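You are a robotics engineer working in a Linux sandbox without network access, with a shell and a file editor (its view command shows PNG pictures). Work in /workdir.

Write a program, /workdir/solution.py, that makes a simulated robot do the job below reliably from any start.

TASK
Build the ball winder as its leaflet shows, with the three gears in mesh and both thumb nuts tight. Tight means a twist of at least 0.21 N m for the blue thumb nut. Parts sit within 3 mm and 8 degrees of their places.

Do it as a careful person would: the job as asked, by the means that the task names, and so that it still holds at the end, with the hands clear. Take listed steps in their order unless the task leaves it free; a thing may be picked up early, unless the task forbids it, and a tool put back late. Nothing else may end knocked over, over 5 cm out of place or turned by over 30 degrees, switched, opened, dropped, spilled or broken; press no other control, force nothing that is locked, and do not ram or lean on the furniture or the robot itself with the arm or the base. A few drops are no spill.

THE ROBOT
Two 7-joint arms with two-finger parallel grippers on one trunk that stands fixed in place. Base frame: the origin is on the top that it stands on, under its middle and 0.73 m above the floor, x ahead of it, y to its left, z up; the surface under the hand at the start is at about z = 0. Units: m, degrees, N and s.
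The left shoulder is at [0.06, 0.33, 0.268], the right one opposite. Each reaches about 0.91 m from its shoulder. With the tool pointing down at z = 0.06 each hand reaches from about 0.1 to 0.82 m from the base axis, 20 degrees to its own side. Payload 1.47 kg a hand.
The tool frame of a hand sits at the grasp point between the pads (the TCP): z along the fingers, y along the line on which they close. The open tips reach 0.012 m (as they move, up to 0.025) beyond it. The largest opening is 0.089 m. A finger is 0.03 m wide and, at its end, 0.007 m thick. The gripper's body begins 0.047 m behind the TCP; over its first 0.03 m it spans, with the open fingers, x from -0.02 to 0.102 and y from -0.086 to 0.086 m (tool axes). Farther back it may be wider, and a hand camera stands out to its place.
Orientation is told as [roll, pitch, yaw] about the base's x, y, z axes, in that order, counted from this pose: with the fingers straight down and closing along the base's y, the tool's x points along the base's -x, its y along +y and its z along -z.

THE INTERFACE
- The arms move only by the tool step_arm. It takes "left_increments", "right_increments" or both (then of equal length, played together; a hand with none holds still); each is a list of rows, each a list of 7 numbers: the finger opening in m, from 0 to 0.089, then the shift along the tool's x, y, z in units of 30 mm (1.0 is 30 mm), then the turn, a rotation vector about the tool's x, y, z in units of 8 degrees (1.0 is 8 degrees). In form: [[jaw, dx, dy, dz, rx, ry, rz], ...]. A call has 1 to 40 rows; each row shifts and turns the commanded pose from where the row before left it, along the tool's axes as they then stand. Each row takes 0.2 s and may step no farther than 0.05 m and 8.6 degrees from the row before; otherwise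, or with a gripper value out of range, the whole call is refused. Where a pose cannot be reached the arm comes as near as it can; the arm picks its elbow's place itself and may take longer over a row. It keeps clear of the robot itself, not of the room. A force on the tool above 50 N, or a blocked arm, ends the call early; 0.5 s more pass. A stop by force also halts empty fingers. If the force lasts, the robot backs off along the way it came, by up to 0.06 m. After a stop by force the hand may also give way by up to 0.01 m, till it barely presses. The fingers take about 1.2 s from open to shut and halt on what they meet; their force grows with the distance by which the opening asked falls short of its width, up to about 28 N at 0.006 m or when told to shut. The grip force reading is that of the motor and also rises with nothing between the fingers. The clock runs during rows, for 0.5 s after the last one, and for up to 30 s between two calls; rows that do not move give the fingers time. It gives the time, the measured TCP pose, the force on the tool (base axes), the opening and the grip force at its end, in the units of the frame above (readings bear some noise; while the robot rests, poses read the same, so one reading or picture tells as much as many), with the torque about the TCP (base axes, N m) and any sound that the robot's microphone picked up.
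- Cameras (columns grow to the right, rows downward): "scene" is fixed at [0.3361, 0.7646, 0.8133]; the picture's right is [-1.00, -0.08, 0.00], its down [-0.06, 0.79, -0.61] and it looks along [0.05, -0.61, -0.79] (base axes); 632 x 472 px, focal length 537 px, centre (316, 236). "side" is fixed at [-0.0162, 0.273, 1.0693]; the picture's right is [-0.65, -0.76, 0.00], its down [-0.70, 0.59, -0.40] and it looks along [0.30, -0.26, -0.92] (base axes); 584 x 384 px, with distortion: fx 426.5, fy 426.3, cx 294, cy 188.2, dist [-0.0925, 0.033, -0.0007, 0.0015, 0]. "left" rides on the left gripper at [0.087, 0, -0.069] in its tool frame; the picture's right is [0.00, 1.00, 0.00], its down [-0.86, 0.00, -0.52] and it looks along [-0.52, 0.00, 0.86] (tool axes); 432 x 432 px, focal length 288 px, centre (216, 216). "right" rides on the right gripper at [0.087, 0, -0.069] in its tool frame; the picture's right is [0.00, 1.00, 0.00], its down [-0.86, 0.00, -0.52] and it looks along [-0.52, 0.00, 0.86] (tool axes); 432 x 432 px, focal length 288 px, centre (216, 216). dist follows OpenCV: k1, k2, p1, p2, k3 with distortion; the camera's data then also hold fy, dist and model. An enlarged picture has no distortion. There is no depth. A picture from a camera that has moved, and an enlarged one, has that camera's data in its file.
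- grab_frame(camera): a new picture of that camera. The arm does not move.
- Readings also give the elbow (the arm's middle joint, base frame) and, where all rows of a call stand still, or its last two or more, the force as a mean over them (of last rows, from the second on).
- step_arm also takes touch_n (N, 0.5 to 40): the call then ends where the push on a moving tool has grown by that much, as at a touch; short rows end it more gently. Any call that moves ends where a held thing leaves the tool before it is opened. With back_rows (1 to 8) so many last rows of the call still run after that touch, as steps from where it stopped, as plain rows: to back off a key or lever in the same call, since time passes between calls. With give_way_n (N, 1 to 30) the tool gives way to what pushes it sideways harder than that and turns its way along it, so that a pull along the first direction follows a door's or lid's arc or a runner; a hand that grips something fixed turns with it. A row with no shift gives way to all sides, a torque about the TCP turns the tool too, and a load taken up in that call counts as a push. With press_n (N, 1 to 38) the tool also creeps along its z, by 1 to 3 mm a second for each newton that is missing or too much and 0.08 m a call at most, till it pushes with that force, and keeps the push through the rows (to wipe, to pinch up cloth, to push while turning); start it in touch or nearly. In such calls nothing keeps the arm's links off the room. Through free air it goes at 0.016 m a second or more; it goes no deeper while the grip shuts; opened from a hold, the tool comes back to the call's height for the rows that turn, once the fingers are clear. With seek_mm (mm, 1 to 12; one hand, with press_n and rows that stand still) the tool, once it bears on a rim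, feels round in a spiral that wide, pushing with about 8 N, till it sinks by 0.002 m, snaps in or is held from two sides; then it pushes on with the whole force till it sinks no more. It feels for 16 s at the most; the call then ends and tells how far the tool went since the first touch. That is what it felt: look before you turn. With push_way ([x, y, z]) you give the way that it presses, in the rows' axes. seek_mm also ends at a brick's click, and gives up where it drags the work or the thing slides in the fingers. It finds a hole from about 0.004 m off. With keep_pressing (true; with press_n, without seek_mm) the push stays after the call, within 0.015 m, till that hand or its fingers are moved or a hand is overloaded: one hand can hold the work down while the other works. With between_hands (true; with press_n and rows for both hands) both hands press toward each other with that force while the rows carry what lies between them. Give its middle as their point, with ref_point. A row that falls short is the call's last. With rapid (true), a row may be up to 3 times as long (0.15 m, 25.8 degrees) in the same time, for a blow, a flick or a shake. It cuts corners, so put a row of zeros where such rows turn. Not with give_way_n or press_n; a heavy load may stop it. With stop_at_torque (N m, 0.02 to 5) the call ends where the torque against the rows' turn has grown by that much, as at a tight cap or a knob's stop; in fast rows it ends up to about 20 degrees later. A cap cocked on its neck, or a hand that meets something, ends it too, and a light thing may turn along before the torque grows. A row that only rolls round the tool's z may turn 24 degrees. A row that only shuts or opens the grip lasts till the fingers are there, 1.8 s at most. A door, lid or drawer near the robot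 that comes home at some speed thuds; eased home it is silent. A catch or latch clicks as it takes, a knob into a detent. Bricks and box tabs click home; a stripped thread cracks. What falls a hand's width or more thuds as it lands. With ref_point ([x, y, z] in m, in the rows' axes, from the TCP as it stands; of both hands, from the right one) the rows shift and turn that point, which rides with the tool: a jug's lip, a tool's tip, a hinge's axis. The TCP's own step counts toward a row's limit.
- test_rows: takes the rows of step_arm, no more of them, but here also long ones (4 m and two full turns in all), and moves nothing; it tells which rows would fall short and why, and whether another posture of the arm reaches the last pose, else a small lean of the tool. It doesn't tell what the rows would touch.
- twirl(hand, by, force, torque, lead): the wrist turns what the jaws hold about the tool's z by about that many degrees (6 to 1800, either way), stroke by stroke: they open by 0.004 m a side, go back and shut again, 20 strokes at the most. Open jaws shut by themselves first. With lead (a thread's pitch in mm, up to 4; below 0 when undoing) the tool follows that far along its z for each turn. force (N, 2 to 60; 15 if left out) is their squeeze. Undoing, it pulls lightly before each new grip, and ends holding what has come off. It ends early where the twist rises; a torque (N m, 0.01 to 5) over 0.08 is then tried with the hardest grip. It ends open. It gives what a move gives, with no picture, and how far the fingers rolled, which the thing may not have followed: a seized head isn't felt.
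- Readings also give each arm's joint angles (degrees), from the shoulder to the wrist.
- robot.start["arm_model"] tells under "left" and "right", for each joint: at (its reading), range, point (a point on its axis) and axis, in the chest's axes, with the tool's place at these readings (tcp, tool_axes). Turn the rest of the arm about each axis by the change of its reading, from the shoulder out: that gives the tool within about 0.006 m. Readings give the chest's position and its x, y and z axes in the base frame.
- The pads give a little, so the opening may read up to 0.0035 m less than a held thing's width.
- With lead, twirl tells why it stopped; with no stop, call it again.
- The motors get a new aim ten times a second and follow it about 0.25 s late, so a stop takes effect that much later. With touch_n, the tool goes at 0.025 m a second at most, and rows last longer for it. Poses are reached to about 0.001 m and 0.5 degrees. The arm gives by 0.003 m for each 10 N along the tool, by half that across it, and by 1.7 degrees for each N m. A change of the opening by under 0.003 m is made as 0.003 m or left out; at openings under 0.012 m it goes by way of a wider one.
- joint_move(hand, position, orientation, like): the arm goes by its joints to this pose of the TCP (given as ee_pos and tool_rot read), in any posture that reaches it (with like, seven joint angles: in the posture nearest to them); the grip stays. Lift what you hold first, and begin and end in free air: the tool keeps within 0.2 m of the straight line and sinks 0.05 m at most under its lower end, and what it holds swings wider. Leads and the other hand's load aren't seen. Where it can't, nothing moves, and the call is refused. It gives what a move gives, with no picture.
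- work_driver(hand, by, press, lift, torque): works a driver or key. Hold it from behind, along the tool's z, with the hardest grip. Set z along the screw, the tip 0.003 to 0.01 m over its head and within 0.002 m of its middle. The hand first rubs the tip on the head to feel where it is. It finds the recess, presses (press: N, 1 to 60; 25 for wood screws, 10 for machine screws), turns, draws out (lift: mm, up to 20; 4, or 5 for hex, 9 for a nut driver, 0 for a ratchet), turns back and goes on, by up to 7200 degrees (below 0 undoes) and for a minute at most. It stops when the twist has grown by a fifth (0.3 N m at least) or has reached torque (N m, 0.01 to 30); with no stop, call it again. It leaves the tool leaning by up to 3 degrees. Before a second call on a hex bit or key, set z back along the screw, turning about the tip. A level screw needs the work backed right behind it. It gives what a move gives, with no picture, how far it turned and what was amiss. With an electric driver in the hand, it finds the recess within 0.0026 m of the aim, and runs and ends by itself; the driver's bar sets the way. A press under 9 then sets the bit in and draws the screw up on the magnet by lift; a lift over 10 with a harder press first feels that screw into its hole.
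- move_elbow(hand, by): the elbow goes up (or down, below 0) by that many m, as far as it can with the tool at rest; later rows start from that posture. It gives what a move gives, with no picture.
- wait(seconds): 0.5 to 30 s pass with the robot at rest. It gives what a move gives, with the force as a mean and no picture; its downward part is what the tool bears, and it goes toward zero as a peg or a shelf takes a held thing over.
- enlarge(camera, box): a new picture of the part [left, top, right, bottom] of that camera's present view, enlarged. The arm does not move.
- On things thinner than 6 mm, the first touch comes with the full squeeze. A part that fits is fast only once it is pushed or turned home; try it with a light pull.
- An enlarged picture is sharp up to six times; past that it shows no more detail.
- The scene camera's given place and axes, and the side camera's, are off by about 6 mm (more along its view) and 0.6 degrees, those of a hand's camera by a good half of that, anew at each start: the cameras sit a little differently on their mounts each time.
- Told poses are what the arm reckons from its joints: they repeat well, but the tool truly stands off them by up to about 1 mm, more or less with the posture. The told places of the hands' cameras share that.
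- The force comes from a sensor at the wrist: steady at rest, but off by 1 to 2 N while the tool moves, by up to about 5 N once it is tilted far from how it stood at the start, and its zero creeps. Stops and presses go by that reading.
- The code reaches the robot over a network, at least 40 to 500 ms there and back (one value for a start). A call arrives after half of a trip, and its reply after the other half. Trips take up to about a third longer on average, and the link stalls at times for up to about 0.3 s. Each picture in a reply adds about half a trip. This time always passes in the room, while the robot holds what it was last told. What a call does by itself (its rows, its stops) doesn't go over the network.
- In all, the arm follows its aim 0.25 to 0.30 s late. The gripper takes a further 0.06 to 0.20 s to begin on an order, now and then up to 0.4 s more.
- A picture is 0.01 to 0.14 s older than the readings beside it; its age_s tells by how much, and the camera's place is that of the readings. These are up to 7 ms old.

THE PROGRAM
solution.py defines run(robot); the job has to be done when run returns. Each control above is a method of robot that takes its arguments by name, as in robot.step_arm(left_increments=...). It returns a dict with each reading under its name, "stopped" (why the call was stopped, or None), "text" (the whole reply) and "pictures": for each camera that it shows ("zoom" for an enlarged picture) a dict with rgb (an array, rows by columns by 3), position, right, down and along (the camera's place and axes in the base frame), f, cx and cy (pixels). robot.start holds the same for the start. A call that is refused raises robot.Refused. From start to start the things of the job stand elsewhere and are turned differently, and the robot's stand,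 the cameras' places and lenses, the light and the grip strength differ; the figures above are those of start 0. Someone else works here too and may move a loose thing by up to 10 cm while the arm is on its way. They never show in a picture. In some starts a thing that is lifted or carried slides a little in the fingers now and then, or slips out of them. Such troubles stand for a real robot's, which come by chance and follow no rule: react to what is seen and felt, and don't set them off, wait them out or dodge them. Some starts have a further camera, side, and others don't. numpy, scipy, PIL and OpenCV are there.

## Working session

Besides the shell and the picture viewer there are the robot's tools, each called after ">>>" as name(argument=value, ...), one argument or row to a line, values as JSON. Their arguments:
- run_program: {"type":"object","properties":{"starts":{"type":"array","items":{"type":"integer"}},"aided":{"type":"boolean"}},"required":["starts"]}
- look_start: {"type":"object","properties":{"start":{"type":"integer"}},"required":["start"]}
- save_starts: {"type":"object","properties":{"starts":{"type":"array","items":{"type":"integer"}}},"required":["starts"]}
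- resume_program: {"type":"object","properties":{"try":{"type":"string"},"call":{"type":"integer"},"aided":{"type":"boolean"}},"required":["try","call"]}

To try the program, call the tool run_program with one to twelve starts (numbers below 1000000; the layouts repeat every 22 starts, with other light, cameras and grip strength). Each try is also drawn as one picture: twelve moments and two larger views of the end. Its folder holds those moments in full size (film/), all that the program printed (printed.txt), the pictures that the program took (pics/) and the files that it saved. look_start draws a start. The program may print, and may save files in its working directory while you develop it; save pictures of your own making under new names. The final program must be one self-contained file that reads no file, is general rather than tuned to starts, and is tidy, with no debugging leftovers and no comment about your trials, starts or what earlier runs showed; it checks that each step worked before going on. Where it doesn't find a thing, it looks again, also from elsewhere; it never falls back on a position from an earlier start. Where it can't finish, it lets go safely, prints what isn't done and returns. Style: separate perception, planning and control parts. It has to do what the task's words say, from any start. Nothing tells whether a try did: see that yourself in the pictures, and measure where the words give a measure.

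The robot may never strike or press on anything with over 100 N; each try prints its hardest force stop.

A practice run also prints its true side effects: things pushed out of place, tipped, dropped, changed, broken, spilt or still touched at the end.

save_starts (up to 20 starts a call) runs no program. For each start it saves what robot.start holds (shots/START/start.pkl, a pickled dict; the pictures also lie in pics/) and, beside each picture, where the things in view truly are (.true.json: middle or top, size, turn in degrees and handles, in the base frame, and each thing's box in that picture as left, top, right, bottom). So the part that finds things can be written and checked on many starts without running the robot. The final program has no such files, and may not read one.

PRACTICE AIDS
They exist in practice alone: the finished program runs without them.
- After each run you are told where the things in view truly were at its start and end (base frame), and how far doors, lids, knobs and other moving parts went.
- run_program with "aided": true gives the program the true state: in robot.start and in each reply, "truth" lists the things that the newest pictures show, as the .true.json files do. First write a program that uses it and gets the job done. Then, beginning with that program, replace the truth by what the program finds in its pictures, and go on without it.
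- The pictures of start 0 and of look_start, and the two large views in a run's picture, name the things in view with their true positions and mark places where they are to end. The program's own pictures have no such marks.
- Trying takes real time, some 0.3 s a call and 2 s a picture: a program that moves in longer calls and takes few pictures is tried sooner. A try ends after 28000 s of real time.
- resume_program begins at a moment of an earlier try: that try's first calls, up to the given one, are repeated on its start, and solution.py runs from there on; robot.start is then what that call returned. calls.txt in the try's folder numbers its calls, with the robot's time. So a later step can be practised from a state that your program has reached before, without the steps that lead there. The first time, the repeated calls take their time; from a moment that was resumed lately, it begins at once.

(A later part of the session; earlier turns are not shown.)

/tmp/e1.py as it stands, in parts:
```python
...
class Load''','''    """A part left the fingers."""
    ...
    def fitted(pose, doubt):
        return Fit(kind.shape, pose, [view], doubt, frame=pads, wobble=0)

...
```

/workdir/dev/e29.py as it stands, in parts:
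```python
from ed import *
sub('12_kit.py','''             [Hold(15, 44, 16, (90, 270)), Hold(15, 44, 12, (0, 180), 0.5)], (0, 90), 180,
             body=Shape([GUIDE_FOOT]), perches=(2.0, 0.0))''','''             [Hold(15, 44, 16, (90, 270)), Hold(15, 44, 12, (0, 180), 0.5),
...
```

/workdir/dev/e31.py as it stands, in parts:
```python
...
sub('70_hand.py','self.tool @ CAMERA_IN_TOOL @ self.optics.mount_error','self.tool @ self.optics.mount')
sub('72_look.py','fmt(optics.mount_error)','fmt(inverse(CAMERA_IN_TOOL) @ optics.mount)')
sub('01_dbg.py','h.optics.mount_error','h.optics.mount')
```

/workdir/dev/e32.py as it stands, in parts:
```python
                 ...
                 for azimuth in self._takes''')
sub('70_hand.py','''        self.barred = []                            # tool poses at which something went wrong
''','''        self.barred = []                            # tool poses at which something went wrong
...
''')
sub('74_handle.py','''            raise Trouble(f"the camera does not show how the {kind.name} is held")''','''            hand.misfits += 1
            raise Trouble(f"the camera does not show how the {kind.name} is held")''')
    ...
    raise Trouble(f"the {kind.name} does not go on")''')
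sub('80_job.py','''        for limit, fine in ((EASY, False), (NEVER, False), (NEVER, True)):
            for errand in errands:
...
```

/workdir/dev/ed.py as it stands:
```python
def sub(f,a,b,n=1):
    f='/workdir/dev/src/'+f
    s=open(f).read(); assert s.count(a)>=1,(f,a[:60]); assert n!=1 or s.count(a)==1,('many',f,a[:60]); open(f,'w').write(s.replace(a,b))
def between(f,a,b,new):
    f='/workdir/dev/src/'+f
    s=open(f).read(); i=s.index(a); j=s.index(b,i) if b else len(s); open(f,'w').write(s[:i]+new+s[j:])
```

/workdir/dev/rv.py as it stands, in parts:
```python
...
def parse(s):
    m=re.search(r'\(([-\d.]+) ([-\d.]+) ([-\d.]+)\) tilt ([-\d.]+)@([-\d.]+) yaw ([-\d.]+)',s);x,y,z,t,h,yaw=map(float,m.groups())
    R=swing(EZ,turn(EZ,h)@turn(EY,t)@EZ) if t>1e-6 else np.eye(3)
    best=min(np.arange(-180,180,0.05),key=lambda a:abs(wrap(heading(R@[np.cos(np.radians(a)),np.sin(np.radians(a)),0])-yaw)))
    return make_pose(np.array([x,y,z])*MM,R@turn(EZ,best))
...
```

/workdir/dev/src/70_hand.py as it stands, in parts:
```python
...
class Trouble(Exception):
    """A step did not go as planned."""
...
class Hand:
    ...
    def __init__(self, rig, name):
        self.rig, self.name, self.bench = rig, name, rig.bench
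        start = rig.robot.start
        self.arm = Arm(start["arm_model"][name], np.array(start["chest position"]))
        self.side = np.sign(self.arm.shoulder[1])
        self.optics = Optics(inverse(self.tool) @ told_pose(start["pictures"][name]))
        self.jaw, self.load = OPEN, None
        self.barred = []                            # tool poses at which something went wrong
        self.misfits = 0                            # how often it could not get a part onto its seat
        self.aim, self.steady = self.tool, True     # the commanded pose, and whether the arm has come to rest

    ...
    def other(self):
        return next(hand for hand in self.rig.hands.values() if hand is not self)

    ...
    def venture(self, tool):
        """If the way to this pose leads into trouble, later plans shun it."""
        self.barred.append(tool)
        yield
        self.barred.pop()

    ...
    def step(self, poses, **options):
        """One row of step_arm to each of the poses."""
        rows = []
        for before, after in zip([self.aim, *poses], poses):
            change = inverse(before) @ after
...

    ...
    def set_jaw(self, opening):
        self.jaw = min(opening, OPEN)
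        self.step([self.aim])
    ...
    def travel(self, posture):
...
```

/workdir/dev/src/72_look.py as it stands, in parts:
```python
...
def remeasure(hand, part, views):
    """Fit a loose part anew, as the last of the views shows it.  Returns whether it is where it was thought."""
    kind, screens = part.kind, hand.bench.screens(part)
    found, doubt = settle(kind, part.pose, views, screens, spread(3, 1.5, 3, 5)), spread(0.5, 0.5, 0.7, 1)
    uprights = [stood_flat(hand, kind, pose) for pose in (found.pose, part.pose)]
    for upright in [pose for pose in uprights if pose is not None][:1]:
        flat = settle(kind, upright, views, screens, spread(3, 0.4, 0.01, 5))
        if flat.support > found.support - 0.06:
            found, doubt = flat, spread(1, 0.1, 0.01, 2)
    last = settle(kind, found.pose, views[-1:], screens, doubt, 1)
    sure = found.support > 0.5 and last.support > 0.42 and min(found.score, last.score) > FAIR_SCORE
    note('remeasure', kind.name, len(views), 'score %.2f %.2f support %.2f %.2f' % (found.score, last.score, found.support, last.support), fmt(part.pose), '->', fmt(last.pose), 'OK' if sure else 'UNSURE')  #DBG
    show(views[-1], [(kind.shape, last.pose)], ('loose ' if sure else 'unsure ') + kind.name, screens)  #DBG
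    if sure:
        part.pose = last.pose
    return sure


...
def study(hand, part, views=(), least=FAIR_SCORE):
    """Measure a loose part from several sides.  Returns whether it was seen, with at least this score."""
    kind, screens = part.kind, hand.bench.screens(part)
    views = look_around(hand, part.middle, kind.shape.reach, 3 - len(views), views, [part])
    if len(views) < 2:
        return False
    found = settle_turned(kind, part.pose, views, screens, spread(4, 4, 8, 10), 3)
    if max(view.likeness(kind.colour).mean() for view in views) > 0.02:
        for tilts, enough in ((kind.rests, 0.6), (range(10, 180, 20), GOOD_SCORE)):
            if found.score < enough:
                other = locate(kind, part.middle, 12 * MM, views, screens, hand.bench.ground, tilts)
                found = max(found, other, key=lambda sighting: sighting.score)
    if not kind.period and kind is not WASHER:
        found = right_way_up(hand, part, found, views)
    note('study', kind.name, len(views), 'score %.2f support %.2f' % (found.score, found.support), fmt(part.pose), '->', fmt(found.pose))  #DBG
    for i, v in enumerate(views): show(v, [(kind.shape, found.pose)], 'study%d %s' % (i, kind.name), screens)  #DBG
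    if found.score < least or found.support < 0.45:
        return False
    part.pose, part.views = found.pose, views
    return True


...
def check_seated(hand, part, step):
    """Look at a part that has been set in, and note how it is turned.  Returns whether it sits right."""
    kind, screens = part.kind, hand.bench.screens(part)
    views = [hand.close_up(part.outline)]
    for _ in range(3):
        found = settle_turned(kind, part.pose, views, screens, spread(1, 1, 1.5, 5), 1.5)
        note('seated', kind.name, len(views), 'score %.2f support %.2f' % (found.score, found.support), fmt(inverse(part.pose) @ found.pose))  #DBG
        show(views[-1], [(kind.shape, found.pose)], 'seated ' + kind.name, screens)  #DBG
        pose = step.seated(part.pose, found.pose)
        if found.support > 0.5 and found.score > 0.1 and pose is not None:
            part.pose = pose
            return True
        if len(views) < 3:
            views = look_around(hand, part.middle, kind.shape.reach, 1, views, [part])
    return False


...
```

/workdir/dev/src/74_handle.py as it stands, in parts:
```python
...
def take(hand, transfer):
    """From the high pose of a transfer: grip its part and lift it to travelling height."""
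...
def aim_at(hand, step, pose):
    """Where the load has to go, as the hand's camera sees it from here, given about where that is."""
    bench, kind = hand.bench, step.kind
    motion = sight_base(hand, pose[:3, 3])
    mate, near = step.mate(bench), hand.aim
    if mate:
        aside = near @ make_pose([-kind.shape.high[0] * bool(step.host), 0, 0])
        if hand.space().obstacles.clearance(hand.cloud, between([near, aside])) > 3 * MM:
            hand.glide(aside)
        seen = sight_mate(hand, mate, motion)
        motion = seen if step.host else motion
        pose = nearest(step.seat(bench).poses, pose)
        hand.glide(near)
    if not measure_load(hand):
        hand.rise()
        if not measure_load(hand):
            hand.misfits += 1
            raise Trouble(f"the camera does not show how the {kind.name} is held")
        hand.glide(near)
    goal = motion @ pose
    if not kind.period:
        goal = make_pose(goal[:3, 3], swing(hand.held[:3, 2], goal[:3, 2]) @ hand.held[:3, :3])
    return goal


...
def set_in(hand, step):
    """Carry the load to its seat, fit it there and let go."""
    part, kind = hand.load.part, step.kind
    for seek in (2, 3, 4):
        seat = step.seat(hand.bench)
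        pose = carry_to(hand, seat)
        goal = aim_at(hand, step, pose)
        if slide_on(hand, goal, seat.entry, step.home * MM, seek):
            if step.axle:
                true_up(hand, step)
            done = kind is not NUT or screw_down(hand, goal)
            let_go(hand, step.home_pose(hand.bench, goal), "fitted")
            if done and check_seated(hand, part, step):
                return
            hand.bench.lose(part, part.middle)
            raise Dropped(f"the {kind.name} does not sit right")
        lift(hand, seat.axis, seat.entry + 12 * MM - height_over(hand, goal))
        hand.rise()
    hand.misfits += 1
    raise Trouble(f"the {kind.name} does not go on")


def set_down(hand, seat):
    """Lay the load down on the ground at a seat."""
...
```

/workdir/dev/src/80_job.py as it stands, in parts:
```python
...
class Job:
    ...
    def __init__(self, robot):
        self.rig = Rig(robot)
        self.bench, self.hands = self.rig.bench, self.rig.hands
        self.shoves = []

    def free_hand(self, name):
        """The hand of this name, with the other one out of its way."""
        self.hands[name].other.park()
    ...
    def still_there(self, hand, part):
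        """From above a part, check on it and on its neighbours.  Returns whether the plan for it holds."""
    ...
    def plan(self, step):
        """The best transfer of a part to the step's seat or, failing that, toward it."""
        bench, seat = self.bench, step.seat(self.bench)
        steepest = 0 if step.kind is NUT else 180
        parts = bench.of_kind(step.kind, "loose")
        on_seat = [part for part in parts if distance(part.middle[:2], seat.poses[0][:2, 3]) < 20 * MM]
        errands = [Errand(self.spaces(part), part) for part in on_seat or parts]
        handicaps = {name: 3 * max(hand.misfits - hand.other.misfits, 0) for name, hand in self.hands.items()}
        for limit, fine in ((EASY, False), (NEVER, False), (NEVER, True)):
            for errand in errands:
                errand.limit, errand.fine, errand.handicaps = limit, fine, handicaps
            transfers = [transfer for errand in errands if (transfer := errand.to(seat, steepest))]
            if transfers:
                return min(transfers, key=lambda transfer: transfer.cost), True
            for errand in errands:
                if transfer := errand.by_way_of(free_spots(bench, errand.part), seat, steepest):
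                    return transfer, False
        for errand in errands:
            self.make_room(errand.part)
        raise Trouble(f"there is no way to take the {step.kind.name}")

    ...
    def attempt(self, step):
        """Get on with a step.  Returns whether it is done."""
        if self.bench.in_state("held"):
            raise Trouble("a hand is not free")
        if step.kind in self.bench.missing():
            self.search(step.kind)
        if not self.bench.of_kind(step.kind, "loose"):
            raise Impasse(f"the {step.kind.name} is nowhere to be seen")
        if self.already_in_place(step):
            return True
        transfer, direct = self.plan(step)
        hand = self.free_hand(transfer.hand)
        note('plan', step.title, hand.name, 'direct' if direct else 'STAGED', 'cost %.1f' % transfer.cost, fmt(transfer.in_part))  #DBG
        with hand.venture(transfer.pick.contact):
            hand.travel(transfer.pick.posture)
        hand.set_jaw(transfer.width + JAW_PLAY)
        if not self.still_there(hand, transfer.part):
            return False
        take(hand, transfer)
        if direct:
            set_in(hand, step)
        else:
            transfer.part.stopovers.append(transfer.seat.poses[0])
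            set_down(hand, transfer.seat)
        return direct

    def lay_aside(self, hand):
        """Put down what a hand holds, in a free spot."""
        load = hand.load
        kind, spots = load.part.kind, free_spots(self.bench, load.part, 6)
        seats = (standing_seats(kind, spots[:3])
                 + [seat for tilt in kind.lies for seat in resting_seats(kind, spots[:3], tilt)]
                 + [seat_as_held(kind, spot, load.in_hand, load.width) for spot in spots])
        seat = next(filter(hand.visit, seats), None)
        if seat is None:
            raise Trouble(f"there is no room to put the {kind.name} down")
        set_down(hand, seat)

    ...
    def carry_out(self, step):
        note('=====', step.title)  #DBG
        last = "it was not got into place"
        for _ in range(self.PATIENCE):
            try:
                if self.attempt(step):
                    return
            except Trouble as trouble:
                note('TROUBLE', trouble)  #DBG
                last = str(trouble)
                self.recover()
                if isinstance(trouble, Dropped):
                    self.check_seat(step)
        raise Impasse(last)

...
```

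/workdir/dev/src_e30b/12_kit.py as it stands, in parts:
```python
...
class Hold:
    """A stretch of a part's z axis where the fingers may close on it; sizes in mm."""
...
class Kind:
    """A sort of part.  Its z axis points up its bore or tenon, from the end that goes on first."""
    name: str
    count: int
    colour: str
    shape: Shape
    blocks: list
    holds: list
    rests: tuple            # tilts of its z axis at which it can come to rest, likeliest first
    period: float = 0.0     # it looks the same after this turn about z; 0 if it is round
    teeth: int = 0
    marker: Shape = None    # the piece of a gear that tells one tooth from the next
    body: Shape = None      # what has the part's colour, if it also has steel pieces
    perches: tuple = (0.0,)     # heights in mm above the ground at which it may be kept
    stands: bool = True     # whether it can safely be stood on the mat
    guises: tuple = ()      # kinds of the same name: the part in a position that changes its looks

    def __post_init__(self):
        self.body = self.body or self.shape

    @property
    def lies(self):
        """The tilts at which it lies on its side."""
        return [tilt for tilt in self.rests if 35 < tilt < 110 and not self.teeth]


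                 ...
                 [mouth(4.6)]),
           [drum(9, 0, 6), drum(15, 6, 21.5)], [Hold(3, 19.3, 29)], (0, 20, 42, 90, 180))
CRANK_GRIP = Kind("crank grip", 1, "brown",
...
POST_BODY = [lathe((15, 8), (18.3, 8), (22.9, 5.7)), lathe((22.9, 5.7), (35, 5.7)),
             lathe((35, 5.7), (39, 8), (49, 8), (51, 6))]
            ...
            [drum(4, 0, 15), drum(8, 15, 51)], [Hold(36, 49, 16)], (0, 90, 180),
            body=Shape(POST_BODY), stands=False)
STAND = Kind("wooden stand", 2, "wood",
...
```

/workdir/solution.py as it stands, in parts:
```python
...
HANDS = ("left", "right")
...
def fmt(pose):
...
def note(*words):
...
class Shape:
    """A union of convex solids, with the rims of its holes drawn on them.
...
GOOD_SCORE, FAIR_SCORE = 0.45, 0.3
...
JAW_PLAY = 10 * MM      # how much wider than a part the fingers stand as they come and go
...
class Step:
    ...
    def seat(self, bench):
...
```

```bash
cd /workdir/dev; cat src/56_grips.py
```

```text
SAFE_LEVEL = 0.16       # the hands and their loads travel above this
JAW_PLAY = 10 * MM      # how much wider than a part the fingers stand as they come and go
MOST_LEAN = 66.0        # how far the fingers may lean from straight down at a part
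LEAST_GAP = 0.9 * MM    # between a hand and anything that it passes
EASY, NEVER = 5.0, float("inf")     # costs of a hand's pose


def jaw_cloud(opening):
    return hand_cloud(int(round(opening / MM)))


@functools.cache
def part_points(kind):
    return surface_points(kind.shape.solids, 5 * MM)


def loaded_cloud(kind, in_hand, width):
    return Cloud(np.vstack([jaw_cloud(width).fine, apply(in_hand, part_points(kind))]))


def centred(in_hand):
    """A part's pose in the tool's frame, with its axis put midway between the pads."""
    axis = in_hand[:3, 2]
    return make_pose(in_hand[:3, 3] * [1, 0, 1], swing(axis, axis * [1, 0, 1]) @ in_hand[:3, :3])


@dataclass(eq=False)
class Grip:
    """A way to hold a part: the tool's pose in the part's frame, and the turns about z that suit it."""
    tool: np.ndarray
    width: float
    azimuths: list
    cost: float

    def at(self, azimuth):
        return make_pose(matrix=turn(EZ, azimuth)) @ self.tool


def pad_contact(in_part, hold):
    """How many mm of the part's axis, within a hold, lie between the pads."""
    axis = apply(inverse(in_part), np.outer(np.arange(hold.bottom, hold.top, 0.5), EZ) * MM)
    depth = tip_reach(hold.width * MM) - axis[:, 2]
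    return 0.5 * np.sum((np.abs(axis[:, 0]) < 14 * MM) & (depth > 0) & (depth < 39 * MM))


def tool_poses_on(hold, pitch, inset):
    """Tool poses, in the part's frame, that lay the pads across a hold at this pitch to its axis.

    With no inset the axis runs through the pads' middle line.  Otherwise it passes that far inside
    their leading corner, for a low part, or (below zero) their other corner, for one that lies.
    """
    if abs(pitch) > 90:
        upended = turned(np.eye(4), turn(EY, 180), (hold.bottom + hold.top) / 2 * MM * EZ)
        return [upended @ tool for tool in tool_poses_on(hold, wrap(pitch + 180), inset)]
    matrix = tool_down(0, pitch)
    leading = np.array([np.sign(-matrix[2, 0]) * 16 * MM, 0, tip_reach((hold.width - 3) * MM)])
    corner = leading * [np.sign(inset), 1, 1]
    crossing = corner - abs(inset or 8) * MM * np.sign(corner)
    overhang = 20 if abs(pitch) > 70 or inset < 0 else 0
    return [make_pose([-matrix[0] @ crossing, 0, lowest * MM - matrix[2] @ leading], matrix)
            for lowest in np.arange(hold.bottom + 1.5 - overhang, hold.top - 4, 2 if inset < 0 else 4)]


@functools.cache
def grips_for(kind, pitch, lying, fine):
    """The best few grips on a kind of part with the fingers at this pitch to its axis; or, if fine, all."""
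    sole = slab((-500, 500), (-500, 500), (-100, kind.body.low[2] / MM))
    insets = [0] + [7, 5, 3.5] * (20 < abs(pitch) < 160) + [-6, -4.5, -3.5] * (lying and 20 < abs(pitch) < 160)
    grips = []
    for hold, inset in itertools.product([hold for hold in kind.holds if fine or not hold.spare], insets):
        own = Obstacles(kind.blocks + [sole] * (inset < 0 and abs(pitch) < MOST_LEAN))
        width, found = hold.width * MM, []
        for tool in tool_poses_on(hold, pitch, inset):
            length = pad_contact(tool, hold)
            cost = min(abs(pitch) / 40, 2) ** 1.5 + 3 * max(0, 1 - length / 18) ** 2 + abs(inset and 2 / inset)
            grip = Grip(tool, width, [], cost + hold.cost)
            if length >= min(6, 0.6 * (hold.top - hold.bottom)):
                for azimuth in hold.azimuths if kind.period else hold.azimuths[:1]:
                    if min(own.clearance(jaw_cloud(width + play), grip.at(azimuth), 3 * MM)
                           for play in (4 * MM, JAW_PLAY)) > LEAST_GAP:
                        grip.azimuths += [azimuth] if kind.period else range(0, 360, 5 if fine else 15)
            found += [grip] * bool(grip.azimuths)
        grips += sorted(found, key=lambda g: g.cost)[:None if fine else 2 if inset else 3]
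    return grips


def grips_between(kind, tilt, new_tilt, steepest, fine):
    """The grips that can take a part from one tilt to another, the firmest and most upright first."""
    pitches = [pitch for pitch in range(-165, 181, 15) if abs(pitch) <= steepest
               and max(abs(abs(pitch) - tilt), abs(abs(pitch) - new_tilt)) < MOST_LEAN]
    grips = [grip for pitch in pitches for grip in grips_for(kind, pitch, max(tilt, new_tilt) > 60, fine)]
    return sorted(grips, key=lambda grip: grip.cost)


def between(poses, step=10 * MM):
    """The poses along straight lines through some poses of one orientation."""
    line = [poses[0]]
    for a, b in zip(poses, poses[1:]):
        count = int(distance(a[:3, 3], b[:3, 3]) / step) + 1
        line += [shifted(a, (b - a)[:3, 3] * k / count) for k in range(1, count + 1)]
    return line


def aloft(space, tool, cloud):
    """The pose above this one from which a hand can travel; it shuns tall things nearby."""
    tool = shifted(tool, max(0, SAFE_LEVEL - apply(tool, cloud.coarse)[:, 2].min()) * EZ)
    for _ in range(8):
        if space.obstacles.clearance(cloud, tool) >= 18 * MM:
            break
        steps = [shifted(tool, way * MM) for way in (15 * EZ, 8 * EX, -8 * EX, 8 * EY, -8 * EY)]
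        tool = max(steps, key=lambda pose: space.obstacles.clearance(cloud, pose, 18 * MM))
    return tool


@dataclass
class Visit:
    """How a hand comes down to where it grips or lets go, and how it leaves."""
    posture: np.ndarray     # at the start of the way in
    high: np.ndarray
    near: np.ndarray
    contact: np.ndarray
    lift: np.ndarray
    part_pose: np.ndarray


class Site:
    """Where a part is taken up or set down; it may have any of several poses there.

    With the part the hand comes or goes along the lift, and without it along its fingers.
    """

    def __init__(self, space, kind, poses, lift, taking):
        self.space, self.kind, self.poses, self.lift, self.taking = space, kind, poses, lift, taking
        self._costs = {}

    @staticmethod
    def _key(tool, width):
        return width, *np.round(tool[:3, :3].ravel() * 7), *np.round(tool[:3, 3] / MM)

    def _cost(self, tool, width):
        key = self._key(tool, width)
        if key not in self._costs:
            self._costs[key] = self._rate(tool, width)
        return self._costs[key]

    def _rate(self, tool, width):
        """What it costs in comfort of the arm, room round the hand, lean, and the camera's view."""
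        lean, obstacles = angle_between(tool[:3, 2], -EZ), self.space.obstacles
        if lean > MOST_LEAN or self.space.bars(tool) or any(
                obstacles.clearance(jaw_cloud(opening), tool, 2 * MM) < LEAST_GAP
                for opening in (width - MM, width + JAW_PLAY)):
            return NEVER
        gap = obstacles.clearance(jaw_cloud(width + JAW_PLAY), shifted(tool, 9 * MM * EZ), 10 * MM)
        sight = apply(tool, np.linspace(CAMERA_IN_TOOL[:3, 3], 0, 8))
        blind = self.space.things.distances(np.vstack([sight[:-2], sight + self.lift])).min() < 4 * MM
        glance = max(0, angle_between(tool[:3, :3] @ CAMERA_IN_TOOL[:3, 2], -EZ) - 35) * (not self.taking)
        return (min(self.space.postures(tool, step=5)[1], default=NEVER) + 3 * (1 - gap / (10 * MM)) ** 2
                + (lean / 50) ** 2 + (2 if self.taking else 5) * blind + min(glance / 20, 1.6) ** 2)

    def ranked(self, in_part, width):
        costs = [self._cost(pose @ in_part, width) for pose in self.poses]
        return [(costs[i], self.poses[i]) for i in np.argsort(costs) if costs[i] < NEVER]

    def estimate(self, in_part, width):
        return min((cost for cost, _ in self.ranked(in_part, width)), default=NEVER)

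    def visit(self, in_part, width):
        """The easiest clear way in and out, or None."""
        for _, pose in self.ranked(in_part, width)[:6]:
            if visit := self._visit(pose, in_part, width):
                return visit
            self._costs[self._key(pose @ in_part, width)] = NEVER
        return None

    def _visit(self, pose, in_part, width):
        space, contact = self.space, pose @ in_part
        empty, loaded = jaw_cloud(width + JAW_PLAY), loaded_cloud(self.kind, inverse(in_part), width)
        withdrawn, lifted = withdrawal(self.kind, pose, contact, width), shifted(contact, self.lift)
        empty_way = [contact, withdrawn, aloft(space, withdrawn, empty)]
        loaded_way = [contact, lifted, aloft(space, lifted, loaded)]
        own = Obstacles([block.at(pose) for block in self.kind.blocks])
        checks = [(space.obstacles, empty, empty_way), (space.obstacles, jaw_cloud(width), loaded_way),
                  (space.things, loaded, loaded_way[1:]), (own, empty, empty_way[0 if self.taking else 1:])]
        if any(things.clearance(cloud, between(way), 2 * MM) < 0.9 * LEAST_GAP for things, cloud, way in checks):
            return None
        for joints in space.postures(contact)[0][:40:4]:
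            bare = space.follow(joints, between(empty_way, 40 * MM)[1:])
            laden = bare is not None and space.follow(joints, between(loaded_way, 40 * MM)[1:], loaded)
            if bare is not None and laden is not None:
                path, (_, near, high) = (bare, empty_way) if self.taking else (laden, loaded_way)
                return Visit(path[-1], high, near, contact, self.lift, pose)
        return None


def pick_site(space, part):
    """The site of a part as it rests: it is lifted off the ground, or drawn off a pin."""
    things = space.things
    sunk = -things.distances(part.outline, slice(len(GROUND_BLOCKS))).min()
    pose, lift = shifted(part.pose, np.clip(sunk, 0, 3 * MM) * EZ), 30 * MM * EZ
    bore = things.distances(apply(pose, np.outer([3, 8, 13], EZ) * MM)).min(0)
    if part.tilt < 35 and bore.min() < -MM:
        lifts = [height * MM * things.blocks[bore.argmin()].pose[:3, 2] for height in range(30, 80, 10)]
        points = apply(pose, part_points(part.kind))
        lift = next((way for way in lifts if things.distances(points + way).min() > 6 * MM), lifts[-1])
    return Site(space, part.kind, [pose], lift, True)


def withdrawal(kind, pose, contact, width):
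    """The tool drawn back along its fingers till their tips are clear of a part."""
    points = apply(inverse(contact) @ pose, part_points(kind))
    ahead = points[np.abs(points[:, 0]) < 22 * MM, 2].min()
    return contact @ make_pose(-np.clip(tip_reach(width) + 10 * MM - ahead, 20 * MM, 75 * MM) * EZ)


@dataclass
class Seat:
    """Where a part goes: poses that are all as good, and how far above them it meets its pin or hole."""
    poses: list
    entry: float
    axis: np.ndarray

    @property
    def tilt(self):
        return angle_between(self.poses[0][:3, 2], EZ)

    def site(self, space, kind):
        return Site(space, kind, self.poses, self.axis * (self.entry + 12 * MM), False)


def resting_seat(kind, spot, tilt, toward=0.0):
    """A seat on bare ground, with the part's axis tilted this much toward a heading."""
    poses = []
    for spin in range(0, 360, 90 if tilt and kind.period and not kind.teeth else 15):
        matrix = turn(EZ, toward) @ turn(EY, tilt) @ turn(EZ, spin)
        offset = np.append((matrix @ kind.shape.middle)[:2], (kind.shape.corners @ matrix[2]).min())
        poses.append(make_pose(spot - offset, matrix))
    return Seat(poses, 15 * MM, EZ)


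def resting_seats(kind, spots, tilt):
    """Such seats for all headings; a part that lies has one for each of its unlike sides."""
    seats = [resting_seat(kind, spot, tilt, toward) for spot in spots for toward in range(0, 360 if tilt else 1, 45)]
    sides = int(max(kind.period, 90) / 90) if tilt in kind.lies else 1
    return [Seat(seat.poses[side::sides], seat.entry, seat.axis) for seat in seats for side in range(sides)]


def standing_seats(kind, spots):
    """Seats from which a part ends up standing: upright or, if it is squat, leaning on the mat or just clear of it."""
    foot = kind.shape.corners[kind.shape.corners[:, 2] < MM, 0].max()
    lean = min(np.degrees(np.arctan2(foot, kind.shape.middle[2])) / 2, 18)
    return [seat for tilt, fall in ((0, 0), (lean, 0), (lean, 12 * MM)) if kind.stands and (lean > 4 or not tilt)
            for seat in resting_seats(kind, [spot + fall * EZ for spot in spots], tilt)]


def tipping_seats(kind, spots):
    """Seats from which a part that was upside down topples toward upright, the most upright first."""
    return [seat for tilt in (60, 75, 90, 105) for fall in (0, 12 * MM)
            for seat in resting_seats(kind, [spot + fall * EZ for spot in spots], tilt)]


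def seat_as_held(kind, spot, in_hand, width):
    """A seat on bare ground for a part in whatever way it hangs from upright fingers."""
    poses, points = [], loaded_cloud(kind, in_hand, width).fine
    for yaw in range(0, 360, 30):
        tool = tool_down(yaw)
        poses.append(make_pose(spot + (2 * MM - (points @ tool[2]).min()) * EZ, tool) @ centred(in_hand))
    return Seat(poses, 15 * MM, EZ)


def free_spots(bench, part, count=3):
    """Places on the mat with room to set a part down and take it up again, the best first."""
    grid = np.array(list(itertools.product(np.arange(-0.1, 0.15, 0.02), np.arange(-0.36, 0.37, 0.02), [0])))
    spots = apply(bench.base, grid) * [1, 1, 0] + MAT_LEVEL * EZ
    things = Obstacles(bench.blocks(part)[len(GROUND_BLOCKS):])
    room = np.min([things.distances(spots + height * EZ).min(1) for height in (0.01, 0.05, 0.1)], axis=0)
    merit = (np.minimum(room, 0.06 + part.kind.shape.reach) - 0.08 * np.abs(spots[:, 0] - 0.36)
             - 0.015 * np.linalg.norm(spots - part.middle, axis=1))
    merit[room < part.kind.shape.reach + 8 * MM] = -NEVER
    chosen = []
    while len(chosen) < count and merit.max() > -NEVER:
        chosen.append(spots[merit.argmax()])
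        merit[np.linalg.norm(spots - chosen[-1], axis=1) < 0.09] = -NEVER
    return chosen


@dataclass
class Transfer:
    """A part, the hand and grip that take it, and the seat that they take it to."""
    part: Part
    hand: str
    in_part: np.ndarray
    width: float
    pick: Visit
    seat: Seat
    cost: float


class Errand:
    """Plans the moves of one part from where it lies, given each hand's space.

    Ways to take the part up that cost more than the limit are left out; a hand's handicap adds
    to their cost.  A fine search tries many more grips, for a part that is hemmed in.
    """

    def __init__(self, spaces, part):
        self.spaces, self.part, self.limit, self.fine = spaces, part, NEVER, False
        self.handicaps = dict.fromkeys(spaces, 0)
        self.picks = {hand: pick_site(space, part) for hand, space in spaces.items()}
        self._takes = {}

    def takes(self, grip, hand):
        """The azimuths at which a hand may take the part up with a grip, and what each costs."""
        costs = {azimuth: self.picks[hand].estimate(grip.at(azimuth), grip.width) + self.handicaps[hand]
                 for azimuth in self._takes.get((grip, hand), grip.azimuths)}
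        self._takes[grip, hand] = {azimuth: cost for azimuth, cost in costs.items() if cost < NEVER}
        return self._takes[grip, hand]

    def to(self, seat, steepest=180):
        """The best transfer straight to a seat, or None."""
        kind, best = self.part.kind, None
        places = {hand: seat.site(space, kind) for hand, space in self.spaces.items()}
        grips = grips_between(kind, self.part.tilt, seat.tilt, steepest, self.fine)
        for grip, hand in itertools.product(grips, HANDS):
            if best and best.cost < grip.cost + 3 and hand == HANDS[0]:
                break
            options = [(cost + grip.cost + places[hand].estimate(grip.at(azimuth), grip.width), azimuth)
                       for azimuth, cost in self.takes(grip, hand).items() if cost < self.limit]
            for cost, azimuth in sorted(options)[:5]:
                if cost >= (best.cost if best else NEVER):
                    break
                visit = self.picks[hand].visit(grip.at(azimuth), grip.width)
                if visit and places[hand].visit(grip.at(azimuth), grip.width):
                    best = Transfer(self.part, hand, grip.at(azimuth), grip.width, visit, seat, cost)
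        return best

    def to_stand(self, spots):
        """A transfer that leaves the part standing at one of the spots, or None."""
        return next(filter(None, map(self.to, standing_seats(self.part.kind, spots))), None)

    def by_way_of(self, spots, seat, steepest):
        """The first transfer of a way to a seat that leads over one of the spots, or None."""
        def leads_on(pose):
            return Errand(self.spaces, Part(kind, pose)).to(seat, steepest)

        def fresh(seats):
            return [seat for seat in seats if not any(np.allclose(seat.poses[0], pose) for pose in self.part.stopovers)]

        kind = self.part.kind
        if self.part.tilt > 120:
            return next(filter(None, map(self.to, tipping_seats(kind, spots[:2]))), None)
        footings = [spot for spot in spots if kind.stands and leads_on(resting_seat(kind, spot, 0).poses[0])]
        if transfer := self.to_stand(footings):
            return transfer
        for tilt in sorted(kind.lies, key=lambda tilt: abs(tilt - self.part.tilt)):
            for transfer in itertools.islice(filter(None, map(self.to, fresh(resting_seats(kind, spots, tilt)))), 24):
                pose = transfer.seat.poses[0]
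                if leads_on(pose) or Errand(self.spaces, Part(kind, pose)).to_stand(footings[:1]):
                    return transfer
        return None


@dataclass
class Shove:
    """From their start, shut fingertips meet a part along the approach, and then move it along the way."""
    hand: str
    posture: np.ndarray     # above the start
    start: np.ndarray
    approach: np.ndarray
    way: np.ndarray
    cost: float


def elbow_room(space, points):
    """For each point, how much room a hand has there and a little above."""
    standing = slice(len(GROUND_BLOCKS), None)
    return sum(np.minimum(space.obstacles.distances(points + height * EZ, standing).min(1), most)
               for height, most in ((0, 0.04), (0.06, 0.09)))


def ways_out(space, part):
    """Shifts over the ground that nothing hinders, first those that give a part the most room."""
    def free(way):
        return all(space.things.distances(points + share * way).min() > least for share in np.linspace(0.05, 1, 20))

    def merit(way):
        broadside = np.ptp(body @ np.cross(unit(way), EZ)) - np.ptp(body @ unit(way))
        return elbow_room(space, body + way).min() + 0.3 * broadside - 0.08 * abs(part.middle[0] + way[0] - 0.36)

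    points, body = apply(part.pose, part_points(part.kind)), apply(part.pose, part.kind.body.corners)
    points = points[points[:, 2] > points[:, 2].min() + 2.5 * MM]
    least = min(space.things.distances(points).min(), 0) - 0.5 * MM
    ways = [length * turn(EZ, angle) @ EX for angle in range(0, 360, 20) for length in (0.03, 0.055)]
    return sorted(filter(free, ways), key=merit, reverse=True)


def shove_starts(space, part, way):
    """Tool poses, with their approaches, to push a part along a way from behind or else to drag it by its top."""
    cloud, own = jaw_cloud(0), Obstacles([block.at(part.pose) for block in part.kind.blocks])
    body, middle = apply(part.pose, part.kind.body.corners), apply(part.pose, part.kind.body.middle)
    spots = (middle, middle + 0.7 * (body[elbow_room(space, body).argmax()] - middle))
    bottom, top = part.outline[:, 2].min(), part.outline[:, 2].max()
    pushes = [(unit(way), level) for level in bottom + np.array([4, 11, 24]) * MM if level < top - 5 * MM]
    leans = [np.eye(3)] + [turn(turn(EZ, angle) @ EX, lean) for lean in (20, 40) for angle in range(0, 360, 45)]
    for spot, (approach, level), lean, yaw in itertools.product(spots, pushes + [(-EZ, middle[2])], leans, SQUARE):
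        matrix = lean @ tool_down(heading(way) + yaw)
        tips = cloud.fine[cloud.fine[:, 2] > tip_reach(0) - MM] @ matrix.T
        start = make_pose([*spot[:2], level] - tips[tips[:, 2] < tips[:, 2].min() + MM].mean(0), matrix)
        while (gap := own.clearance(cloud, start, 5 * MM)) < 4 * MM:
            start = shifted(start, (gap - 5 * MM) * approach)
        if own.clearance(cloud, between([start, shifted(start, 0.06 * EZ)]), 2 * MM) > LEAST_GAP:
            yield start, approach


def shoves_along(spaces, part, way):
    """The shoves along a way for which a hand and its arm have room."""
    cloud = jaw_cloud(0)
    for start, approach in shove_starts(spaces[HANDS[0]], part, way):
        stroke = between([start, shifted(start, 5 * MM * approach), shifted(start, 5 * MM * approach + way)])
        for hand, space in spaces.items():
            if space.obstacles.clearance(cloud, stroke, 2 * MM) > LEAST_GAP:
                postures, costs = space.postures(start, step=5)
                way_in = between([start, aloft(space, start, cloud)], 20 * MM) if len(postures) else None
                if way_in and space.obstacles.clearance(cloud, way_in, 2 * MM) > LEAST_GAP:
                    path = space.follow(postures[0], way_in[1:])
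                    way_out = between([stroke[-1], aloft(space, stroke[-1], cloud)], 20 * MM)
                    if path is not None and space.follow(postures[0], stroke[::2] + way_out) is not None:
                        lean = angle_between(start[:3, 2], -EZ)
                        yield Shove(hand, path[-1], start, approach, way, costs[0] + (lean / 30) ** 2 - 5 * approach[2])


def plan_shove(spaces, part, tried):
    """A shove that brings a hemmed-in part into the open and that starts unlike those tried, or None."""
    for way in ways_out(spaces[HANDS[0]], part)[:10]:
        fresh = (shove for shove in shoves_along(spaces, part, way)
                 if all(distance(shove.start[:3, 3], other.start[:3, 3]) > 12 * MM for other in tried))
        if shoves := list(itertools.islice(fresh, 8)):
            return min(shoves, key=lambda shove: shove.cost)
    return None


def camera_over(target, reach, yaw, tilt):
    """The tool's pose with its camera this far from a target, tilted this much from straight down."""
    matrix = tool_down(yaw, 31.2 - tilt)
    camera = make_pose(matrix=matrix) @ CAMERA_IN_TOOL
    return make_pose(target - reach * camera[:3, 2] - camera[:3, 3], matrix)


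def viewpoints(space, joints, cloud, target, size, seen_from=()):
    """Postures at travelling height that show a target well from a new side, the best first."""
    options = []
    for tilt, yaw in itertools.product((15, 32, 48), range(-180, 180, 30)):
        tools = (camera_over(target, reach, yaw, tilt) for reach in np.arange(0.18, 0.5, 0.015))
        tool = next((t for t in tools if apply(t, cloud.coarse)[:, 2].min() > SAFE_LEVEL), None)
        if tool is not None and space.obstacles.clearance(cloud, tool) > 15 * MM:
            postures, costs = space.postures(tool, joints, step=5)
            if len(postures):
                eye = (tool @ CAMERA_IN_TOOL)[:3, 3]
                hidden = max(0, -space.sight_gap(postures[0], eye, target, size)) / (3 * MM)
                alike = sum(max(0, 55 - angle_between(eye - target, other - target)) / 10 for other in seen_from)
                options.append((costs[0] + abs(tilt - 36) / 20 + hidden + alike, postures[0]))
    return [posture for _, posture in sorted(options, key=lambda option: option[0])]
```

```bash
cd /workdir/runs; python3 - <<'E'
import re,glob
n=0
for f in sorted(glob.glob('0[34]*/notes.txt')):
    for l in open(f):
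        if ' remeasure ' in l and l.strip().endswith('OK'):
            m=re.findall(r'\((\S+) (\S+) (\S+)\)',l)
            if len(m)==2:
                n+=1
                dz=float(m[1][2])-float(m[0][2])
                if abs(dz)>2.5: print(f[:14],l.strip()[:200])
print(n)
E
grep -h " remeasure " 0[34]*/notes.txt | awk '{k=$3" "$4; if ($4 ~ /^[0-9]+$/) k=$3; for(i=1;i<=NF;i++) if($i=="support"){s=$(i+1)}; n[k]++; t[k]+=s; if(!(k in m)||s<m[k]) m[k]=s; if ($NF=="UNSURE") u[k]++} END{for(k in n) print k, n[k], t[k]/n[k], m[k], u[k]+0}'
```

```text
030_start11/no #164 remeasure brass bush 2 score 0.84 0.86 support 0.78 0.84 (385.76 390.24 6.93) tilt 1.13@-80 yaw 0.0 -> (386.34 388.74 9.60) tilt 0.00@168 yaw -0.0 OK
031_start45/no #129 remeasure brass bush 1 score 0.81 0.81 support 0.68 0.68 (458.38 158.80 9.31) tilt 0.03@100 yaw 0.0 -> (457.40 156.99 6.59) tilt 0.91@92 yaw 0.0 OK
031_start45/no #132 remeasure brass bush 2 score 0.83 0.84 support 0.77 0.81 (457.40 156.99 6.59) tilt 0.91@92 yaw 0.0 -> (457.66 158.01 9.24) tilt 0.00@177 yaw 0.0 OK
031_start56/no #1002 remeasure yarn guide 2 score 0.64 0.61 support 0.76 0.76 (283.52 -339.63 11.33) tilt 0.00@-153 yaw 90.0 -> (283.89 -339.96 8.82) tilt 0.37@112 yaw 88.9 OK
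032_start45/no #129 remeasure brass bush 1 score 0.81 0.81 support 0.67 0.68 (458.44 158.71 9.33) tilt 0.02@74 yaw -0.0 -> (457.66 156.91 6.44) tilt 0.97@90 yaw 0.0 OK
032_start45/no #132 remeasure brass bush 2 score 0.83 0.84 support 0.76 0.80 (457.66 156.91 6.44) tilt 0.97@90 yaw 0.0 -> (457.79 158.07 9.10) tilt 0.00@170 yaw 0.0 OK
033_start45/no #1684 remeasure yarn guide 2 score 0.68 0.63 support 0.88 0.89 (335.10 -390.23 11.39) tilt 0.02@-179 yaw 90.2 -> (335.20 -390.28 8.73) tilt 0.37@-121 yaw 90.4 OK
034_start50/no #602 remeasure yarn guide 4 score 0.66 0.67 support 0.58 0.58 (322.14 -405.05 36.06) tilt 100.50@73 yaw -159.2 -> (321.67 -405.18 39.16) tilt 101.58@73 yaw -162.5 OK
036_start203/n #447 remeasure washer 1 score 0.64 0.77 support 0.61 0.80 (174.95 180.37 17.30) tilt 0.02@26 yaw -0.0 -> (173.50 181.50 14.53) tilt 0.00@145 yaw 0.0 OK
036_start203/n #831 remeasure yarn guide 2 score 0.67 0.60 support 0.87 0.87 (284.81 -289.91 10.28) tilt 0.01@-178 yaw 89.8 -> (284.92 -289.97 7.41) tilt 0.20@124 yaw 89.9 OK
036_start208/n #139 remeasure brass bush 2 score 0.82 0.86 support 0.72 0.81 (462.85 119.44 6.84) tilt 1.01@75 yaw -0.0 -> (463.49 120.92 9.57) tilt 0.00@166 yaw 0.0 OK
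041_start208/n #136 remeasure brass bush 1 score 0.81 0.81 support 0.68 0.68 (463.89 121.92 9.26) tilt 0.03@-67 yaw 0.0 -> (462.51 120.26 6.07) tilt 1.09@76 yaw -0.0 OK
041_start208/n #139 remeasure brass bush 2 score 0.82 0.86 support 0.73 0.80 (462.51 120.26 6.07) tilt 1.09@76 yaw -0.0 -> (463.26 121.68 8.84) tilt 0.00@-23 yaw 0.0 OK
041_start5017/ #514 remeasure washer 1 score 0.74 0.75 support 0.67 0.69 (225.06 20.03 17.35) tilt 0.03@-39 yaw 0.0 -> (222.43 18.50 9.27) tilt 0.00@25 yaw -0.0 OK
041_start5017/ #524 remeasure washer 3 score 0.69 0.74 support 0.64 0.79 (225.91 19.50 10.87) tilt 0.00@172 yaw -0.0 -> (224.53 19.65 16.67) tilt 0.00@-178 yaw -0.0 OK
1440
tension post 142 0.591338 0.47 13
spool disc 83 0.808072 0.45 2
spool gear 79 0.718987 0.65 0
spool head 72 0.854306 0.32 1
crank gear 82 0.829146 0.51 1
washer 171 0.717076 0.57 0
winding spool 69 0.833913 0.73 1
brass bush 272 0.774301 0.36 8
yarn guide 124 0.750484 0.58 1
crank grip 65 0.827077 0.69 0
thumb nut 212 0.676179 0.36 2
idler gear 99 0.848485 0.70 1
```

```bash
cd /workdir/runs; grep -h " seated " 0[34]*/notes.txt | awk '{k=$3" "$4; if ($4 ~ /^[0-9]+$/) k=$3; for(i=1;i<=NF;i++) {if($i=="support"){s=$(i+1)}; if($i=="score"){c=$(i+1)}}; n[k]++; t[k]+=s; if(!(k in m)||s<m[k]) m[k]=s; if(!(k in mc)||c<mc[k]) mc[k]=c; if (s<0.56) u[k]++} END{for(k in n) print k, n[k], t[k]/n[k], "min",m[k], "minscore",mc[k], "below.56",u[k]+0}'; echo; grep -h " in hand " 0[34]*/notes.txt | awk '{k=$4" "$5; if ($5=="support"||$5=="NOT") k=$4; s=-1; for(i=1;i<=NF;i++) {if($i=="support"){s=$(i+1)}}; if (s<0) {ns[k]++} else {n[k]++; t[k]+=s; if(!(k in m)||s<m[k]) m[k]=s;  if (s<0.5) u[k]++}} END{for(k in n) print k, n[k], t[k]/n[k], "min",m[k], "below.5",u[k]+0, "notseen", ns[k]+0}'
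```

```text
tension post 55 0.724364 min 0.55 minscore 0.55 below.56 1
spool disc 28 0.809286 min 0.75 minscore 0.84 below.56 0
spool gear 36 0.689444 min 0.54 minscore 0.56 below.56 1
spool head 29 0.826552 min 0.69 minscore 0.72 below.56 0
crank gear 36 0.770833 min 0.68 minscore 0.56 below.56 0
washer 72 0.778194 min 0.66 minscore 0.10 below.56 0
winding spool 31 0.829355 min 0.55 minscore 0.00 below.56 1
brass bush 108 0.821019 min 0.70 minscore 0.46 below.56 0
yarn guide 36 0.828611 min 0.69 minscore 0.53 below.56 0
crank grip 33 0.67697 min 0.17 minscore 0.11 below.56 3
thumb nut 62 0.812097 min 0.72 minscore 0.67 below.56 0
idler gear 35 0.773714 min 0.61 minscore 0.62 below.56 0

tension post 175 0.661714 min 0.52 below.5 0 notseen 0
spool disc 110 0.835091 min 0.72 below.5 0 notseen 0
spool gear 113 0.761593 min 0.58 below.5 0 notseen 0
spool head 95 0.807263 min 0.67 below.5 0 notseen 0
crank gear 119 0.795966 min 0.68 below.5 0 notseen 0
washer 216 0.855787 min 0.72 below.5 0 notseen 0
winding spool 95 0.807368 min 0.62 below.5 0 notseen 0
brass bush 363 0.800331 min 0.64 below.5 0 notseen 0
yarn guide 174 0.784885 min 0.60 below.5 0 notseen 0
crank grip 94 0.766489 min 0.63 below.5 0 notseen 1
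thumb nut 265 0.729245 min 0.52 below.5 0 notseen 0
idler gear 176 0.71875 min 0.58 below.5 0 notseen 0
```

```bash
cd /workdir/runs; grep " seated " 0[34]*/notes.txt | awk '{for(i=1;i<=NF;i++) {if($i=="support"){s=$(i+1)}; if($i=="score"){c=$(i+1)}}; if (c<0.3||s<0.56) print}' | cut -c1-170; grep -h " seated washer" 0[34]*/notes.txt | awk '{print $6}' | sort -n | tr '\n' ' '
```

```text
030_start11/notes.txt:#499 seated washer 1 score 0.29 support 0.73 (0.43 0.50 0.19) tilt 0.67@-174 yaw -0.0
030_start15/notes.txt:#573 seated washer 1 score 0.22 support 0.83 (0.45 0.83 0.11) tilt 0.94@-19 yaw 0.0
030_start15/notes.txt:#772 seated crank grip 1 score 0.11 support 0.82 (0.61 0.83 -0.85) tilt 0.12@179 yaw 0.0
030_start4/notes.txt:#624 seated washer 1 score 0.24 support 0.77 (0.08 -0.32 0.60) tilt 0.55@137 yaw 0.0
030_start5/notes.txt:#393 seated washer 1 score 0.23 support 0.77 (-0.62 0.26 0.17) tilt 0.54@-77 yaw 0.0
030_start7/notes.txt:#559 seated crank grip 1 score 0.42 support 0.38 (2.23 -1.74 0.03) tilt 0.06@134 yaw 0.0
030_start7/notes.txt:#563 seated crank grip 2 score 0.24 support 0.17 (1.20 -0.92 0.75) tilt 0.74@-68 yaw 0.0
030_start7/notes.txt:#567 seated crank grip 3 score 0.41 support 0.40 (1.94 -1.73 0.23) tilt 0.26@131 yaw 0.0
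031_start18/notes.txt:#359 seated spool gear 1 score 0.64 support 0.54 (2.37 0.56 0.87) tilt 3.36@177 yaw 0.1
031_start18/notes.txt:#419 seated washer 1 score 0.29 support 0.71 (0.67 0.03 0.33) tilt 0.67@-162 yaw -0.0
031_start18/notes.txt:#1010 seated winding spool 1 score 0.72 support 0.55 (-0.29 -1.03 0.77) tilt 1.35@63 yaw -0.0
031_start44/notes.txt:#396 seated washer 1 score 0.18 support 0.69 (-0.60 -0.60 1.85) tilt 0.51@6 yaw -0.0
033_start44/notes.txt:#400 seated washer 1 score 0.21 support 0.72 (-0.62 0.42 2.47) tilt 1.95@81 yaw -0.0
033_start45/notes.txt:#560 seated washer 1 score 0.23 support 0.82 (0.74 -0.05 0.55) tilt 1.44@-138 yaw -0.0
033_start59/notes.txt:#543 seated washer 1 score 0.26 support 0.69 (-1.02 -0.80 0.93) tilt 0.41@-10 yaw 0.0
036_start206/notes.txt:#381 seated washer 1 score 0.10 support 0.66 (-1.00 0.65 2.58) tilt 1.34@24 yaw -0.0
036_start206/notes.txt:#385 seated washer 2 score 0.24 support 0.72 (-0.05 0.90 1.10) tilt 0.25@-30 yaw 0.0
036_start214/notes.txt:#415 seated washer 1 score 0.29 support 0.73 (-0.04 1.32 0.58) tilt 0.62@-134 yaw -0.0
041_start5017/notes.txt:#509 seated washer 1 score 0.25 support 0.80 (-0.05 -0.36 0.02) tilt 0.87@43 yaw -0.0
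041_start5026/notes.txt:#421 seated washer 1 score 0.29 support 0.91 (-1.17 -0.20 0.78) tilt 0.26@121 yaw 0.0
041_start5026/notes.txt:#768 seated winding spool 1 score 0.00 support 0.85 (0.77 1.32 0.54) tilt 0.24@-156 yaw -0.0
041_start5067/notes.txt:#534 seated washer 1 score 0.21 support 0.75 (-0.70 0.09 2.51) tilt 1.24@67 yaw -0.0
041_start5073/notes.txt:#419 seated washer 1 score 0.15 support 0.70 (0.09 0.08 1.10) tilt 0.58@-18 yaw 0.0
041_start5079/notes.txt:#750 seated tension post 1 score 0.55 support 0.55 (-0.39 -0.12 -0.34) tilt 0.45@16 yaw -0.0
0.10 0.15 0.18 0.21 0.21 0.22 0.23 0.23 0.24 0.24 0.25 0.26 0.29 0.29 0.29 0.29 0.31 0.32 0.32 0.32 0.33 0.34 0.34 0.35 0.35 0.35 0.36 0.36 0.36 0.36 0.37 0.37 0.37 0.38 0.41 0.41 0.43 0.44 0.46 0.46 0.72 0.74 0.74 0.76 0.76 0.77 0.77 0.78 0.78 0.78 0.78 0.79 0.79 0.79 0.79 0.80 0.80 0.80 0.80 0.80 0.80 0.80 0.81 0.81 0.81 0.81 0.82 0.82 0.82 0.83 0.83 0.84 
```

```bash
cd /workdir/dev; cp -r src src_e32; cat > e33.py <<'E'
from ed import *
sub('12_kit.py','''    guises: tuple = ()      # kinds''','''    contrast: float = 1.0   # how well its edges show against the mat
    guises: tuple = ()      # kinds''')
sub('12_kit.py','''[Hold(3, 19.3, 29)], (0, 20, 42, 90, 180))''','''[Hold(3, 19.3, 29)], (0, 20, 42, 90, 180), contrast=0.9)''')
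sub('12_kit.py','''body=Shape(POST_BODY), stands=False)''','''body=Shape(POST_BODY), stands=False, contrast=0.8)''')
sub('72_look.py','''if pose is not None][:1]:''','''if pose is not None][:len(kind.perches)]:''')
sub('72_look.py','''    sure = found.support > 0.5 and last.support > 0.42 and min(found.score, last.score) > FAIR_SCORE
''','''    sure = min(found.support / 0.5, last.support / 0.42) > kind.contrast and min(found.score, last.score) > FAIR_SCORE
''')
sub('72_look.py','''found.support < 0.45:
        return False''','''found.support < 0.45 * kind.contrast:
        return False''')
sub('72_look.py','''        if found.support > 0.5 and found.score > 0.1 and pose is not None:''','''        if found.support > (0.5 if found.score > 0.1 else 0.65) and pose is not None:''')
sub('70_hand.py','''        self.misfits = 0                            # how often it could not get a part onto its seat
''','')
sub('74_handle.py','''            hand.misfits += 1
            raise Trouble(f"the camera''','''            raise Trouble(f"the camera''')
sub('74_handle.py','''    hand.misfits += 1
    raise Trouble(f"the {kind.name} does not go on")''','''    raise Trouble(f"the {kind.name} does not go on")''')
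sub('80_job.py','''        self.shoves = []

''','''        self.shoves = []
        self.setbacks = []      # the names of the hands that have failed at the present step, once for each time

''')
sub('80_job.py','''        handicaps = {name: 3 * max(hand.misfits - hand.other.misfits, 0) for name, hand in self.hands.items()}
''','''        fewest = min(map(self.setbacks.count, HANDS))
        handicaps = {name: 2 * (self.setbacks.count(name) - fewest) for name in HANDS}
''')
between('80_job.py','''        transfer, direct = self.plan(step)
''','''    def lay_aside''','''        transfer, direct = self.plan(step)
        note('plan', step.title, transfer.hand, 'direct' if direct else 'STAGED', 'cost %.1f' % transfer.cost, fmt(transfer.in_part))  #DBG
        try:
            return self.convey(transfer, step if direct else None)
        except Trouble:
            self.setbacks.append(transfer.hand)
            raise

    def convey(self, transfer, step):
        """Take a part up and fit it as the step says or, with no step, lay it down.  Returns whether it is fitted."""
        hand = self.free_hand(transfer.hand)
        with hand.venture(transfer.pick.contact):
            hand.travel(transfer.pick.posture)
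        hand.set_jaw(transfer.width + JAW_PLAY)
        if not self.still_there(hand, transfer.part):
            return False
        take(hand, transfer)
        if step:
            set_in(hand, step)
        else:
            transfer.part.stopovers.append(transfer.seat.poses[0])
            set_down(hand, transfer.seat)
        return step is not None

''')
sub('80_job.py','''        last = "it was not got into place"
''','''        last, self.setbacks = "it was not got into place", []
''')
E
python3 e33.py && python3 build.py && python3 -c "
import ast;ast.parse(open('/workdir/solution.py').read())"
```

```text
(no output)
```

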